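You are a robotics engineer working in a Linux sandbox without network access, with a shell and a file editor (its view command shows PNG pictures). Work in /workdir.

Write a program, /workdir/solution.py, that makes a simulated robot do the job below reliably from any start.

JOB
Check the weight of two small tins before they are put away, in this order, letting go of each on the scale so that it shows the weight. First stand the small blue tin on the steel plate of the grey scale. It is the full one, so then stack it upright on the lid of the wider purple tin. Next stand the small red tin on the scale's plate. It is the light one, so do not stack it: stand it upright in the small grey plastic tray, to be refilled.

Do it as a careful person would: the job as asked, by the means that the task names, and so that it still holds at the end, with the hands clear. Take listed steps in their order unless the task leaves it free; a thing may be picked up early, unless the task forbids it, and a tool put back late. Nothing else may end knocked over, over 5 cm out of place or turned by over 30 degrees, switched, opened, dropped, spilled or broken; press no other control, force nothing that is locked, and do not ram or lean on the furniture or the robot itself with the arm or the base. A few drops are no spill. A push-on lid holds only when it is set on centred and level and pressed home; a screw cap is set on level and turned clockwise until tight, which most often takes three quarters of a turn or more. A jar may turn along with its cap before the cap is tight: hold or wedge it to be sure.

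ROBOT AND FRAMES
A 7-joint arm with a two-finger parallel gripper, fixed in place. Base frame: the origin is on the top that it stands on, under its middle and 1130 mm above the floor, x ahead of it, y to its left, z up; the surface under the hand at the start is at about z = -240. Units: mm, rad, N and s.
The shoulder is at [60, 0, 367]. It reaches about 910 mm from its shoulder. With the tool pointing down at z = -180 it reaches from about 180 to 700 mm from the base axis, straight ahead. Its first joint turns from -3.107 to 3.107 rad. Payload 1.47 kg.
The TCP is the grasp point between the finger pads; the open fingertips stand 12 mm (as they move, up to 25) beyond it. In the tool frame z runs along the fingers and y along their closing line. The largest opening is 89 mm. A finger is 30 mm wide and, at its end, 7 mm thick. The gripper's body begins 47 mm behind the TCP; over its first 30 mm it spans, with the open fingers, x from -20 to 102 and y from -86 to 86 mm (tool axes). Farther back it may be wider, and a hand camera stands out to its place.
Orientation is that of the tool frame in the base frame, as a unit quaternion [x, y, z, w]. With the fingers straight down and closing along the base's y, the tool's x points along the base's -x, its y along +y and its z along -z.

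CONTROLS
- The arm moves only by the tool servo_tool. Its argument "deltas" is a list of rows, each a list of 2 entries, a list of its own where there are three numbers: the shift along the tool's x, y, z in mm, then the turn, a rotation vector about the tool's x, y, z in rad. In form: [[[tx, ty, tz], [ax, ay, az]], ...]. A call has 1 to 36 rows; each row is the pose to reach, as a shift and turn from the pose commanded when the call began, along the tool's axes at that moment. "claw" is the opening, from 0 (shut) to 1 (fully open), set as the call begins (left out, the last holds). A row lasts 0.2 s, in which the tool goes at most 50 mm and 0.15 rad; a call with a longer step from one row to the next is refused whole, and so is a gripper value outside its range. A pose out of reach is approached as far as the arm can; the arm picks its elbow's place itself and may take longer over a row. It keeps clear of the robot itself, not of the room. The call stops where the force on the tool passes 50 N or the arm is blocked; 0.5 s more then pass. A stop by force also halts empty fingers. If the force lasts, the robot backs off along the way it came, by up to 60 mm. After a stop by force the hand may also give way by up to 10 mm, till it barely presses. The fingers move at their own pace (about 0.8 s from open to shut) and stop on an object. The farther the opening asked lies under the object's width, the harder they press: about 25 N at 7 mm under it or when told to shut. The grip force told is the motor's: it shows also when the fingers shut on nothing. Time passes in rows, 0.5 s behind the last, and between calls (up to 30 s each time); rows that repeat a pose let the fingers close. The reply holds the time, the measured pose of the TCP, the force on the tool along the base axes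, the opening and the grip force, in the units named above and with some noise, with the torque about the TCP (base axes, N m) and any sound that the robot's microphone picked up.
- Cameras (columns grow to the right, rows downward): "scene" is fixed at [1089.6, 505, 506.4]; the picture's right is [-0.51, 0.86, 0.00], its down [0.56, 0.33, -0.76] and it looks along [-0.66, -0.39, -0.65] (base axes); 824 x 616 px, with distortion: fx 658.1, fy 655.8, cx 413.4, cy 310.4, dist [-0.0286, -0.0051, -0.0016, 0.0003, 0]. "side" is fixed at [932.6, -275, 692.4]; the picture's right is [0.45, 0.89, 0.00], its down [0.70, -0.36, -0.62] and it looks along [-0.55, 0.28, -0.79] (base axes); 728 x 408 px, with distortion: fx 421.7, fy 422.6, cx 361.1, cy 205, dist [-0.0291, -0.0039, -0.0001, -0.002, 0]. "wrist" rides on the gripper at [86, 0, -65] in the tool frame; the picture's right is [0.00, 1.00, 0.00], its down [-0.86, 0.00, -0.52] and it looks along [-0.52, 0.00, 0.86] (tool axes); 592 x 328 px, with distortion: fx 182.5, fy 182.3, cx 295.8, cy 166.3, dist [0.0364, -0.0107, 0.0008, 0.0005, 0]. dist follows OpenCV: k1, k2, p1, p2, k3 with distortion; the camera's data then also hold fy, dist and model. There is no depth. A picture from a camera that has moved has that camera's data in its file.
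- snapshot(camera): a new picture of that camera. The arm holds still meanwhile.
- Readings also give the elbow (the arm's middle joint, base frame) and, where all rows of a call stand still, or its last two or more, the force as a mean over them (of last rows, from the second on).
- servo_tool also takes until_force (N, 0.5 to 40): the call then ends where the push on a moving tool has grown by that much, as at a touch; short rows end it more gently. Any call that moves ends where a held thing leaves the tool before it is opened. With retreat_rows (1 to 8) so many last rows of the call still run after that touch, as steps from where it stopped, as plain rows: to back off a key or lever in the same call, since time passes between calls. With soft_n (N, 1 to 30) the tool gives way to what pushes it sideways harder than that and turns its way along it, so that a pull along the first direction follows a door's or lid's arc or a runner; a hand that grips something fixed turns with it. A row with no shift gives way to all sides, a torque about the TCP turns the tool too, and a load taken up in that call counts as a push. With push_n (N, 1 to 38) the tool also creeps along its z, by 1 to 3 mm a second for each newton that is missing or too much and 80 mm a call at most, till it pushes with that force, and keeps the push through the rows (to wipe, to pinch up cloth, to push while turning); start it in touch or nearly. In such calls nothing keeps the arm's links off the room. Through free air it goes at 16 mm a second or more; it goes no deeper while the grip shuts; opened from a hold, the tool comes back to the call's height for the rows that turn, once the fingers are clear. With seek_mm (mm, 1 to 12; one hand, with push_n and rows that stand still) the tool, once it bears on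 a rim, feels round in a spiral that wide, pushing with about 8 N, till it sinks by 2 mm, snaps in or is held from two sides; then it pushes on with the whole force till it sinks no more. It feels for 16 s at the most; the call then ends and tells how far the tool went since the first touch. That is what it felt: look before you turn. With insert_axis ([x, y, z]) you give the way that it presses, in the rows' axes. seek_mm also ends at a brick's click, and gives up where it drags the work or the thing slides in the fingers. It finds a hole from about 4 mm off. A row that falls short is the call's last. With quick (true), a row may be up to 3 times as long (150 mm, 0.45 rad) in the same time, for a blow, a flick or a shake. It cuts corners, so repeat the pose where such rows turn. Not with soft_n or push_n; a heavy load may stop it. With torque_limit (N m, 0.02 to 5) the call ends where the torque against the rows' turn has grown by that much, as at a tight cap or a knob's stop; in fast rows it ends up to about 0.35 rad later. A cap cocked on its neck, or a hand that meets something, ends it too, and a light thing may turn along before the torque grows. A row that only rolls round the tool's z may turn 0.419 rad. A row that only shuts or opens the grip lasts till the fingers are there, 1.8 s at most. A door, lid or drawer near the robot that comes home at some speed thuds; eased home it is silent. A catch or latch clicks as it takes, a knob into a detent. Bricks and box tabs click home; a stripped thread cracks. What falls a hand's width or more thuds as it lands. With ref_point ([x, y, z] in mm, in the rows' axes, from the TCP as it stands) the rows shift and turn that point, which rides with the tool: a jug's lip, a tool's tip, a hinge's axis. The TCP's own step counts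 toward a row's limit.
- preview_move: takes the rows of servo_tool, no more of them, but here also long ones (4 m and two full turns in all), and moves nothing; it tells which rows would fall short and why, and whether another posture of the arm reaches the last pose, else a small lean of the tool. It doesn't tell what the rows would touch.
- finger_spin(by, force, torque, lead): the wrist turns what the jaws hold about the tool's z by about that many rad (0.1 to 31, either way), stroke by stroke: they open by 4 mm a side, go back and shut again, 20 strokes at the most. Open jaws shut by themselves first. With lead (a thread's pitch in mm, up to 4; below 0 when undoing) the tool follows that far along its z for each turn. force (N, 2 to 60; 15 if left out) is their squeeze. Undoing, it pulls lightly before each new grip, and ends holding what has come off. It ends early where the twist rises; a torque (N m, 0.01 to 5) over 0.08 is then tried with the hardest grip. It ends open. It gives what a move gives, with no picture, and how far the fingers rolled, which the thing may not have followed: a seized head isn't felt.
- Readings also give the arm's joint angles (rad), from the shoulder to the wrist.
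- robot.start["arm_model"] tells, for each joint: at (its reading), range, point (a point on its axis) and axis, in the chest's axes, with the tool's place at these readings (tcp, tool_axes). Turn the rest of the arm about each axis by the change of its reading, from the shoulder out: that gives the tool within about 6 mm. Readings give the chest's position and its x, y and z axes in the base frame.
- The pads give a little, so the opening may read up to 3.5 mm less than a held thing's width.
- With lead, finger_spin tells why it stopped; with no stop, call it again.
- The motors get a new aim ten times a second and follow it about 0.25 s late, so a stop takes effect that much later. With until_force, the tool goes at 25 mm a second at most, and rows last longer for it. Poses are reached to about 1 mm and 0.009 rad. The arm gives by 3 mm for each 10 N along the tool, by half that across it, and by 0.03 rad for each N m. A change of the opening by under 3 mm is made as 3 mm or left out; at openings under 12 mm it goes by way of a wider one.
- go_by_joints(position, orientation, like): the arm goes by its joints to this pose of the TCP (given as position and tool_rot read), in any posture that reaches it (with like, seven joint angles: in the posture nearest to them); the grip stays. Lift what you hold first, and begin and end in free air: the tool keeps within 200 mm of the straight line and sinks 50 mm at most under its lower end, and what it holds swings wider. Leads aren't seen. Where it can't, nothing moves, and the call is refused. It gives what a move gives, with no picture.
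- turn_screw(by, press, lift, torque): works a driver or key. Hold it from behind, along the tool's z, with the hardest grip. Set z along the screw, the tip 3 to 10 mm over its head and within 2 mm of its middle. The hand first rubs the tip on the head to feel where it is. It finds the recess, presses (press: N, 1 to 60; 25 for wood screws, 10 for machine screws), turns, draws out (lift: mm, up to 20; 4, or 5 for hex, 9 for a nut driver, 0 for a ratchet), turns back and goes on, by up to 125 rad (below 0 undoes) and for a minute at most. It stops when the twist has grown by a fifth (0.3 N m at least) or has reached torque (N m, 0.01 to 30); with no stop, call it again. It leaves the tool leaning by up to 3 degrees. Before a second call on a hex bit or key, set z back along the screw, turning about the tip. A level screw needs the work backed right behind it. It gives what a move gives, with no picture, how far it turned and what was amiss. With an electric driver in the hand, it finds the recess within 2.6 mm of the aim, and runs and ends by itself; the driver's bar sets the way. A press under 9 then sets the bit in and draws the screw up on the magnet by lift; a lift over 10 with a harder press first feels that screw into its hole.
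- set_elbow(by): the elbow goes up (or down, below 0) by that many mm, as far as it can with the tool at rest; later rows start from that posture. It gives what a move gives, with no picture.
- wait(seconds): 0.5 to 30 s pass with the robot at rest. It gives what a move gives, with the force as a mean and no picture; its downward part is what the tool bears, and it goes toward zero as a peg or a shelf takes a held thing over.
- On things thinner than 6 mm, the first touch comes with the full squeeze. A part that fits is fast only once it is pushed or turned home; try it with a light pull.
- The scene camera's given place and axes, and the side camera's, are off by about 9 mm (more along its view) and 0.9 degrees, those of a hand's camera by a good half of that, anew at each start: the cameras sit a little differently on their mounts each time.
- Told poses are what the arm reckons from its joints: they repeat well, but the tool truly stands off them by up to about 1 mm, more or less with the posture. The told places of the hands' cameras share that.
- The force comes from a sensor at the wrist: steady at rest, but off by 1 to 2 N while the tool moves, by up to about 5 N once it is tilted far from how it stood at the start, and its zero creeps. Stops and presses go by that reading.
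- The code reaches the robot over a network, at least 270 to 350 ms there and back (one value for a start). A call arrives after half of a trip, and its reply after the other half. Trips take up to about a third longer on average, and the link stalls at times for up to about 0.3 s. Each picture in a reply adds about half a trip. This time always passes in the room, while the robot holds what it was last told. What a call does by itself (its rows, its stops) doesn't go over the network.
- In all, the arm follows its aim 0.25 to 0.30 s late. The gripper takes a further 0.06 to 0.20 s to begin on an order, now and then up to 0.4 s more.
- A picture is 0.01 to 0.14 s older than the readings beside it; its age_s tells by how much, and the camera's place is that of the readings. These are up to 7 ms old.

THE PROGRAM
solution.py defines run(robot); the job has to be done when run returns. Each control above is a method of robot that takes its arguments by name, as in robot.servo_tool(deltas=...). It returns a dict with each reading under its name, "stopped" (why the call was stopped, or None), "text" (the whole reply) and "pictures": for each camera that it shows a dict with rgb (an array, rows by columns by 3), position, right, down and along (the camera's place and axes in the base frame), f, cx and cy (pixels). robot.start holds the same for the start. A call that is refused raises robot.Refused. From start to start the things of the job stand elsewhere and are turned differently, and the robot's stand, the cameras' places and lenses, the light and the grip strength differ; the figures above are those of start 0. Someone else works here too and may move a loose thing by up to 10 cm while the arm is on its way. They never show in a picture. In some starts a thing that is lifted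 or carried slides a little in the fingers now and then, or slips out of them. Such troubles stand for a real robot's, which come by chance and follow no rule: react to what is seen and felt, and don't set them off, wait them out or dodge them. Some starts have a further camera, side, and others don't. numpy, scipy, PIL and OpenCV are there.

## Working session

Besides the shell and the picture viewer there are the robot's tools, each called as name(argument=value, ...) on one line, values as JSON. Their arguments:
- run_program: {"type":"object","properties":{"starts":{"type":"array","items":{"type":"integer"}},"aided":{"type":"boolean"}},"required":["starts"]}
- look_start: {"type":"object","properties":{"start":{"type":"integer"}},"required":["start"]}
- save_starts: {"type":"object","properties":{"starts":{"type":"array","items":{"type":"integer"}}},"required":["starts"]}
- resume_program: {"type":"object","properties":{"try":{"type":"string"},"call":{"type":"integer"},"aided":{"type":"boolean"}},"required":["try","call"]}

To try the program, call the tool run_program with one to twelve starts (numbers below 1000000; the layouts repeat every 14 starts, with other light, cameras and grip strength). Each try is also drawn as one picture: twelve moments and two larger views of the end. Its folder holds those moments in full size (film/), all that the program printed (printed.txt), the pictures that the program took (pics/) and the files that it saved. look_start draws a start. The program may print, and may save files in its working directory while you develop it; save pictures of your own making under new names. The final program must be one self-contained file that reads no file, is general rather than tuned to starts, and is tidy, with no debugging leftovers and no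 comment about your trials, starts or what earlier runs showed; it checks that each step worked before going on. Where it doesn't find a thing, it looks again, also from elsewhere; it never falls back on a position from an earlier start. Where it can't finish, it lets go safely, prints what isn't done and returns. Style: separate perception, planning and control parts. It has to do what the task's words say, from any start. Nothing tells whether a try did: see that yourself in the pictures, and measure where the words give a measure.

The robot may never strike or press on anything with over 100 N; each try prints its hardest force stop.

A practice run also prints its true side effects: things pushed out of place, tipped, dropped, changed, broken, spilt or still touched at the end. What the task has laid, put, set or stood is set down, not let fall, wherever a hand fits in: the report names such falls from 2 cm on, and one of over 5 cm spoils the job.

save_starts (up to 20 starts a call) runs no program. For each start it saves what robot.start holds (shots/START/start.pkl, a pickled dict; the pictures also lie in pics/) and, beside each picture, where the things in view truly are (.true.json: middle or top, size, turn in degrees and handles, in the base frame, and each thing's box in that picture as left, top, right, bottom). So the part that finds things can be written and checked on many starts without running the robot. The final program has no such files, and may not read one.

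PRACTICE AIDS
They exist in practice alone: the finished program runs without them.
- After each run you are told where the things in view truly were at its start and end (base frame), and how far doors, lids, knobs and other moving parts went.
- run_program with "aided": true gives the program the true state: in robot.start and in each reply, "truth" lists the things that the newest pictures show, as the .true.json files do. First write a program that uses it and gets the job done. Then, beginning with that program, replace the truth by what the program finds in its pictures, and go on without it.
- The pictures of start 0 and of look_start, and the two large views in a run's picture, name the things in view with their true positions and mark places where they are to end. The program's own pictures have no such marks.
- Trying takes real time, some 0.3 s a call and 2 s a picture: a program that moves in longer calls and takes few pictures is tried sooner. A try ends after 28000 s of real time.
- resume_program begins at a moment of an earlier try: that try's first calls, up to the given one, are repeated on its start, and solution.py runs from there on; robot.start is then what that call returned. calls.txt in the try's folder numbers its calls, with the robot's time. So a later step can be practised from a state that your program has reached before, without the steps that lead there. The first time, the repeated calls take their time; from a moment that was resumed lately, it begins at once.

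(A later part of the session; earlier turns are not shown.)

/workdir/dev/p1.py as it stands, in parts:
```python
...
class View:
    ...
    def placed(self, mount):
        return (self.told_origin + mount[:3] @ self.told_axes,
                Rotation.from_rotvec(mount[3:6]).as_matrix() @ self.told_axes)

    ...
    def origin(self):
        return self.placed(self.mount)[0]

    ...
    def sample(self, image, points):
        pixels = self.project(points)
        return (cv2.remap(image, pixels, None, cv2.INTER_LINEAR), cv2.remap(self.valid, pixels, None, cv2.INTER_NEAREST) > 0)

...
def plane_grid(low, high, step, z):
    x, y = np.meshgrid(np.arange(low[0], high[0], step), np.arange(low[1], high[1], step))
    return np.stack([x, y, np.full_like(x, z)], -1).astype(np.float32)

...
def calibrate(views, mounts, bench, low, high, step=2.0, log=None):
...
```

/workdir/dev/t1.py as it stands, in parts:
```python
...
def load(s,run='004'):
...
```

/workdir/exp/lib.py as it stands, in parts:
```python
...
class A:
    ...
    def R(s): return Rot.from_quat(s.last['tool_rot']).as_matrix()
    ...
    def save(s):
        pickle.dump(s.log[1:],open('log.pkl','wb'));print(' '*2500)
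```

View /workdir/pics/a.png

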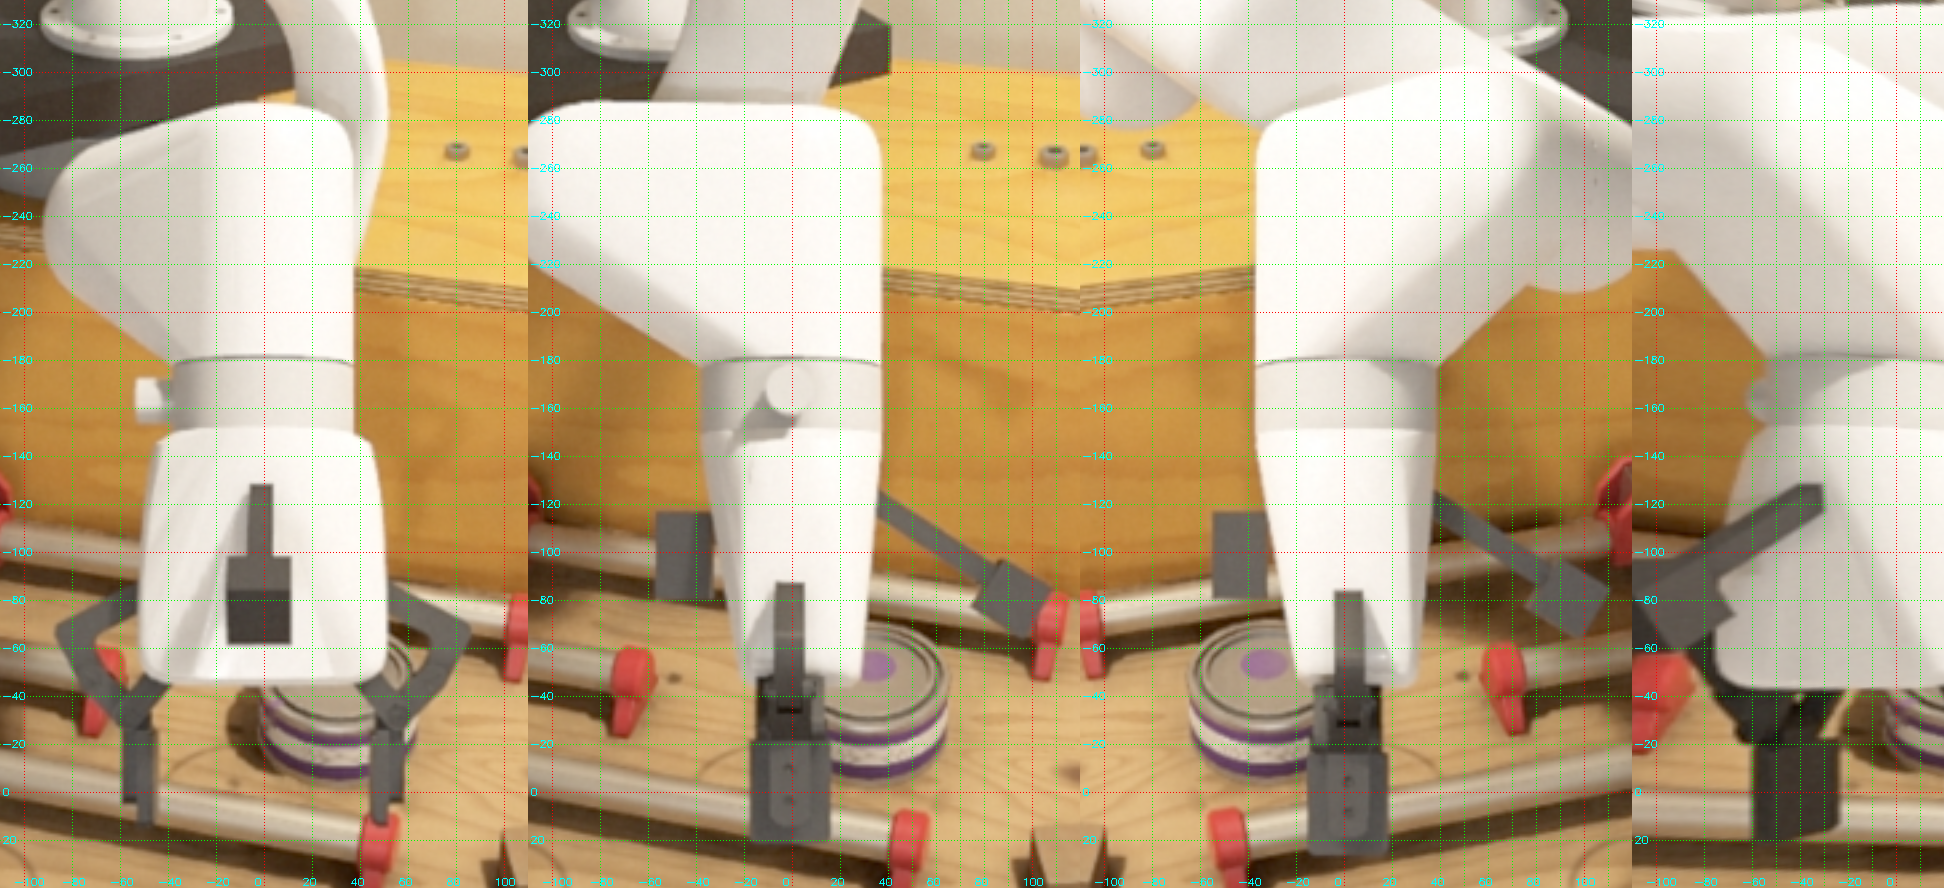

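```bash
cd /workdir; cat > dev/t5.py <<'E'
from t1 import *
for s in (0,7,11,6,9,8):
    V,m,T=load(s,'005')
    vs=[v for k,v in V.items() if k[0]=='v' or k.startswith('start')]
    t=time.time()
    b=calibrate(vs,m,-240.,np.array([150,-400]),np.array([900,700]))
    print(s,round(b,1),{k:v*[1,1,1,57.3,57.3,57.3] for k,v in m.items()},round(time.time()-t))
    pickle.dump((m,b),open(f'dev/calb{s}.pkl','wb'))
E
python3 dev/t5.py
cat > dev/p2.py <<'E'
from p1 import *
class DepthMap:
    WINDOW = (7, 7)
    def __init__(self, view):
        matrix = np.array([[view.focal[0], 0, view.centre[0]], [0, view.focal[1], view.centre[1]], [0, 0, 1]])
        self.grey = cv2.undistort(cv2.GaussianBlur(np.sqrt(view.rgb.mean(2) + 4), (0, 0), 0.6), matrix, view.dist)
        valid = cv2.undistort(view.valid * 255, matrix, view.dist) // 255
        self.valid = cv2.erode(valid, np.ones(self.WINDOW, np.uint8), borderValue=0)
        self.origin, axes = view.placed(view.mount)
        self.lens = matrix @ axes

    def sweep(self, others, top, planes=100):
        mean = lambda image: cv2.blur(image, self.WINDOW)
        size = self.grey.shape[::-1]
        level = mean(self.grey)
        spread = mean(self.grey ** 2) - level ** 2 + 0.004
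        nearness = np.linspace(1 / 2000, 1 / (self.origin[2] - top), planes)
        unlens = np.linalg.inv(self.lens)
        scores = np.empty((planes,) + self.grey.shape, np.float32)
        for k, near in enumerate(nearness):
            total, count = np.zeros_like(level), np.zeros_like(self.valid)
            for other in others:
                warp = other.lens @ (np.eye(3) - np.outer(self.origin - other.origin, [0, 0, near])) @ unlens
                image = cv2.warpPerspective(other.grey, warp, size, flags=cv2.INTER_LINEAR | cv2.WARP_INVERSE_MAP)
                seen = cv2.warpPerspective(other.valid, warp, size, flags=cv2.INTER_NEAREST | cv2.WARP_INVERSE_MAP)
                m = mean(image)
                match = (mean(self.grey * image) - level * m) / np.sqrt(spread * (mean(image * image) - m * m + 0.004))
                cv2.accumulate(match, total, seen)
                count += seen
            scores[k] = cv2.GaussianBlur((total + 0.2) / (count.astype(np.float32) + 0.6), (5, 5), 1.2)
        index = scores.argmax(0)
        at = lambda i: np.take_along_axis(scores, np.clip(i, 0, planes - 1)[None], 0)[0]
        peak, below, above = at(index), at(index - 1), at(index + 1)
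        for shift in range(-4, 5):
            np.put_along_axis(scores, np.clip(index + shift, 0, planes - 1)[None], 0, 0)
        sure = (peak > 0.62) & (peak > scores.max(0) + 0.08) & (index < planes - 1) & (self.valid > 0)
        near = np.interp(index + (above - below) / (2 * (2 * peak - above - below) + 1e-6), np.arange(planes), nearness)
        u, v = np.meshgrid(np.arange(size[0]), np.arange(size[1]))
        rays = np.stack([u, v, np.ones_like(u)], -1) @ unlens.T
        sure &= rays[..., 2] < -0.3
        self.points = np.where(sure[..., None], self.origin - rays / (near * rays[..., 2])[..., None], np.nan).astype(np.float32)

    def height_behind(self, points):
        local = (points - self.origin) @ self.lens.T
        u, v = np.rint(local[:, :2] / np.maximum(local[:, 2:], 1)).astype(int).T
        inside = (u >= 0) & (v >= 0) & (u < self.grey.shape[1]) & (v < self.grey.shape[0]) & (local[:, 2] > 1)
        return np.where(inside, self.points[v * inside, u * inside, 2], np.nan)

def depth_maps(views, top, n=4):
    maps = [DepthMap(v) for v in views]
    for m in maps:
        m.sweep(sorted((o for o in maps if o is not m), key=lambda o: np.linalg.norm(o.origin - m.origin))[:n], top)
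    return maps

def cloud(maps, bench):
    kept = []
    for m in maps:
        points = m.points[m.points[..., 2] > bench - 15]
        gaps = np.array([points[:, 2] - o.height_behind(points) for o in maps if o is not m])
        agree, against = (np.abs(gaps) < 8).sum(0), (gaps > 20).sum(0)
        kept.append(np.c_[points, agree, against])
    return np.concatenate(kept)
E
cat > dev/t6.py <<'E'
from t1 import *
from p2 import *
for s in (0,7,11,6,9,8):
    V,m,T=load(s,'005');mm,b=pickle.load(open(f'dev/calb{s}.pkl','rb'))
    for k in m:m[k][:]=mm[k]
    t=time.time()
    maps=depth_maps([v for k,v in V.items() if k[0]=='v'],60)
    P=cloud(maps,b);print(s,len(P),time.time()-t)
    np.save(f'dev/cloudb{s}.npy',P.astype(np.float32))
E
python3 dev/t6.py
cat > dev/t7.py <<'E'
from t1 import *
def hm(P,low=(150,-600),high=(1000,700),step=4):
    ij=np.floor((P[:,:2]-low)/step).astype(int);n=((np.array(high)-low)//step)
    ok=((ij>=0)&(ij<n)).all(1);H=np.full(n,-999.);np.maximum.at(H,tuple(ij[ok].T),P[ok,2]);return H
def col(H,k=2):
    im=cv2.applyColorMap((255*np.sqrt(np.clip((H+245)/380,0,1))).astype(np.uint8),cv2.COLORMAP_TURBO);im[~(H>-900)]=0
    return cv2.resize(im,None,fx=k,fy=k,interpolation=cv2.INTER_NEAREST)
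if __name__=='__main__':
  ims=[]
  for s in (0,7,11,6,9,8):
    P=np.load(f'dev/cloudb{s}.npy');P=P[(P[:,3]>=1)&(P[:,3]>P[:,4])]
    ims.append(col(hm(P))[::-1,::-1])
  cv2.imwrite('pics/a.png',np.vstack([np.hstack(ims[i:i+2]) for i in (0,2,4)]))
E
python3 dev/t7.py
```

```text
0 -239.8 {'wrist': array([ 3.17,  1.12,  4.62,  0.33, -0.1 , -0.15]), 'scene': array([ -5.92,  -4.3 , -10.11,  -0.42,  -0.47,  -0.15]), 'side': array([-0.04,  2.09,  6.36, -0.28, -0.5 , -0.11])} 25
7 -240.6 {'wrist': array([ 2.94,  1.79,  3.81,  0.28, -0.13,  0.12]), 'scene': array([ 4.28, -6.26,  3.64, -0.09,  0.2 , -0.23]), 'side': array([ 0.73,  2.18, -1.63,  0.48, -0.5 ,  0.09])} 26
11 -240.9 {'wrist': array([ 6.85, -1.61, -4.21,  0.38,  0.1 ,  0.24]), 'scene': array([ 4.32,  0.47,  9.21,  0.4 , -0.28, -0.39]), 'side': array([ 4.41, -2.14, 16.58,  0.04,  0.07, -0.04])} 26
6 -238.7 {'wrist': array([-0.5 ,  0.24, -5.71,  0.  ,  0.09,  0.14]), 'scene': array([-4.81,  2.6 ,  4.16, -0.56,  0.06,  0.16]), 'side': array([ 3.6 , -2.54,  3.68,  0.3 ,  0.19,  0.41])} 26
9 -240.2 {'wrist': array([ 1.21, -1.42, -3.65,  0.1 ,  0.33,  0.32]), 'scene': array([ 0.95, -2.06, -3.86,  0.02,  0.99, -0.59]), 'side': array([-2.22, -1.41,  0.54,  0.38,  0.31,  0.05])} 29
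8 -241.3 {'wrist': array([  3.84,   2.98, -11.24,  -0.57,  -0.16,  -0.12]), 'scene': array([-5.49,  7.79, -2.9 , -0.17,  0.05,  0.12]), 'side': array([-5.61,  0.55, -1.59,  0.22, -0.33, -0.01])} 27
0 429240 46.46494674682617
7 422056 40.47145986557007
11 446575 42.572105884552
6 458848 45.270911693573
9 437480 39.72071552276611
8 417040 41.98997759819031
```

View /workdir/pics/a.png

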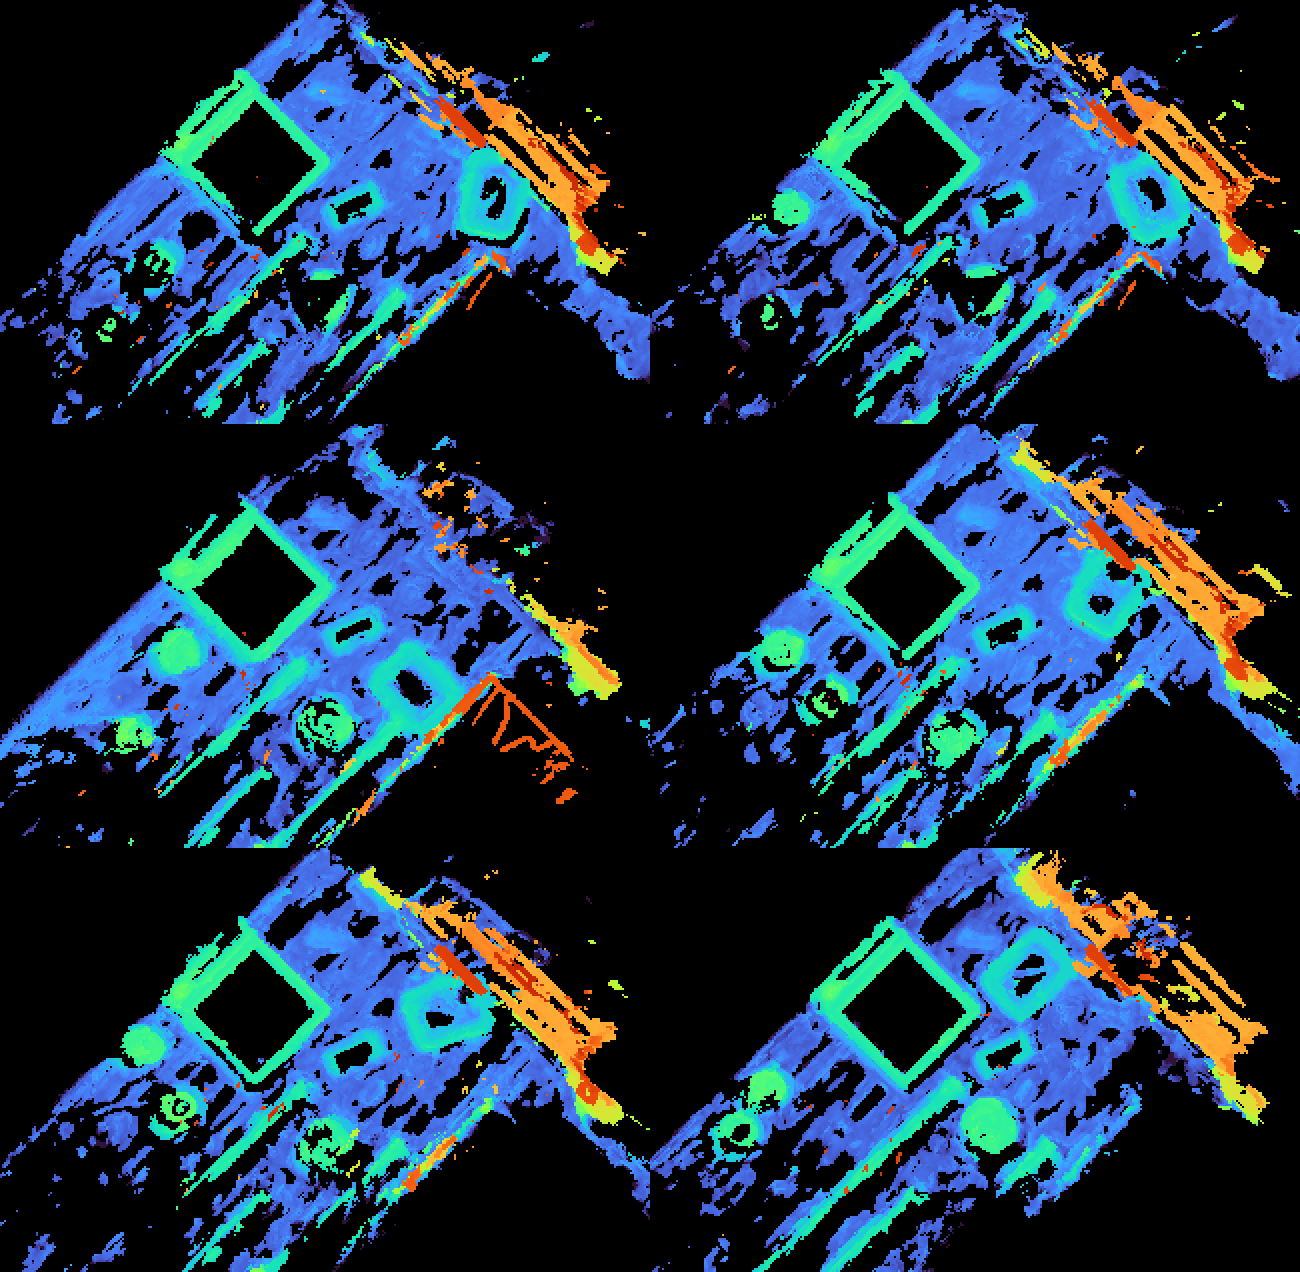

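```bash
cd /workdir; cat > dev/t8.py <<'E'
from t7 import *
from scipy import ndimage
def comp(P,cell,minn,minv):
    ij=np.floor((P[:,:3]-P[:,:3].min(0))/cell).astype(int);G=np.zeros(ij.max(0)+1,int);np.add.at(G,tuple(ij.T),1)
    L,n=ndimage.label(G>=minn,np.ones((3,3,3)));sz=np.bincount(L.ravel());sz[0]=0
    return P[sz[L[tuple(ij.T)]]>=minv]
for s in (0,7,11,6,9,8):
    A=np.load(f'dev/cloudb{s}.npy');A=A[(A[:,0]>100)&(A[:,0]<1000)&(abs(A[:,1])<700)];out=[]
    for ag,f,cell,minn,minv in ((1,1,6,1,1),(2,1,6,1,1),(1,2,6,3,10),(2,1,6,2,8),(2,2,6,3,8),(1,1,6,4,14),(2,1,6,3,15)):
        P=A[(A[:,3]>=ag)&(A[:,3]>f*A[:,4])];P=comp(P,cell,minn,minv)
        u=(P[:,0]+P[:,1])/2**.5;v=(P[:,1]-P[:,0])/2**.5;z=P[:,2]
        bad=(z>-160)&(u>165)&(v>-630)&(v<200)
        lat=len(set((u[(z>-75)&(v>-715)&(v<-660)&(u>100)&(u<450)]//10).tolist()));box=len(set((v[(z>-15)&(u>135)&(u<160)&(v>-555)&(v<-200)]//10).tolist()))
        lev=((v>-660)&(v<-635)&(z>-70)&(u>390)&(u<450)).sum()
        out.append(f'{bad.sum():4d}/{lat}/{box:2d}/{lev:3d}')
    print(s,*out)
# tin side and lid profiles
L=pickle.load(open('runs/003_start3/log.pkl','rb'));print([t for t,_ in L])
ims=[]
for s in (0,7):
  V,m,T=load(s);mm,b=pickle.load(open(f'dev/cal{s}.pkl','rb'))
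  for k in m:m[k][:]=mm[k]
  for n,tags in (('tin of car wax',['start_scene']),('tin of metal polish',['start_scene']),('tin of valve compound',['start_scene','tin of metal polish'])):
    for tag in tags:
      v=V[tag];c=np.array(T[n]['centre']);a0=np.arctan2(*(v.origin-c)[1::-1]);r=T[n]['size'][1]/2-1.5
      a,z=np.meshgrid(a0+np.linspace(-1,1,200),np.arange(-170,-250,-.2))
      im=v.sample(v.rgb,np.stack([c[0]+r*np.cos(a),c[1]+r*np.sin(a),z],-1))[0].astype(np.uint8)[...,::-1].copy()
      im[::50,:20]=(0,255,0);im[::25,:8]=(0,255,0);ims.append(im)
top=np.hstack(ims);ims=[]
for s,tag in ((7,'v2'),(6,'v8'),(9,'v1'),(8,'v1')):
  V,m,T=load(s,'005');mm,b=pickle.load(open(f'dev/calb{s}.pkl','rb'))
  for k in m:m[k][:]=mm[k]
  t=T['screw tray'];c=np.array(t.get('top',t.get('centre')));a=np.radians(t['yaw']);R=Rotation.from_rotvec([0,0,a]).as_matrix()
  g=plane_grid((-90,-90),(90,90),.45,0)[:400,:400]@R.T+[c[0],c[1],-210]
  im=V[tag].sample(V[tag].rgb,g)[0].astype(np.uint8)[...,::-1].copy()
  cv2.rectangle(im,(int(20/.45),int(40/.45)),(int(160/.45),int(140/.45)),(0,255,0));ims.append(im)
mid=np.hstack(ims);ims=[]
for s,tag in ((7,'v6'),(6,'v4'),(9,'v8'),(8,'v6')):
  V,m,T=load(s,'005');mm,b=pickle.load(open(f'dev/calb{s}.pkl','rb'))
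  for k in m:m[k][:]=mm[k]
  t=T['scale pan'];c=np.array(t['top']);a=np.radians(t['yaw']);R=Rotation.from_rotvec([0,0,a]).as_matrix()
  g=plane_grid((-180,-180),(180,180),.9,0)[:400,:400]@R.T+c
  im=V[tag].sample(V[tag].rgb,g)[0].astype(np.uint8)[...,::-1].copy()
  cv2.rectangle(im,(int(80/.9),int(80/.9)),(int(280/.9),int(280/.9)),(0,255,0));ims.append(im)
cv2.imwrite('pics/a.png',np.vstack([top,mid,np.hstack(ims)]))
E
python3 dev/t8.py
```

```text
0  620/35/15/841   91/35/10/798  153/35/10/822   45/35/ 9/789    0/35/ 9/779  144/35/ 7/810    0/35/ 0/779
7  701/35/15/1075    9/34/ 7/1045  411/35/ 8/1045    0/34/ 7/1042    0/34/ 5/1026  133/34/ 8/1051    0/34/ 5/1038
11  585/26/21/109   97/8/19/  0  219/11/19/101   36/5/15/  0   36/2/12/  0  128/6/16/  0   36/2/12/  0
6  550/35/10/538   10/35/ 1/501  231/35/ 6/514    0/35/ 0/499    0/35/ 0/488    0/35/ 6/511    0/35/ 0/491
9  706/35/10/375   52/35/ 0/351  357/35/ 6/346   11/35/ 0/348    7/34/ 0/332  159/35/ 6/348    0/35/ 0/339
8  341/35/ 0/1380    0/34/ 0/1367   69/35/ 0/1344    0/34/ 0/1366    0/34/ 0/1331   69/35/ 0/1368    0/34/ 0/1362
['high', 'red1', 'red2', 'red3', 'red3s', 'red4', 'red4s', 'red5', 'red5s', 'red6', 'blue1', 'blue2', 'blue3', 'blue4', 'blue4s', 'blue5', 'sc1', 'sc2', 'sc2s']
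```

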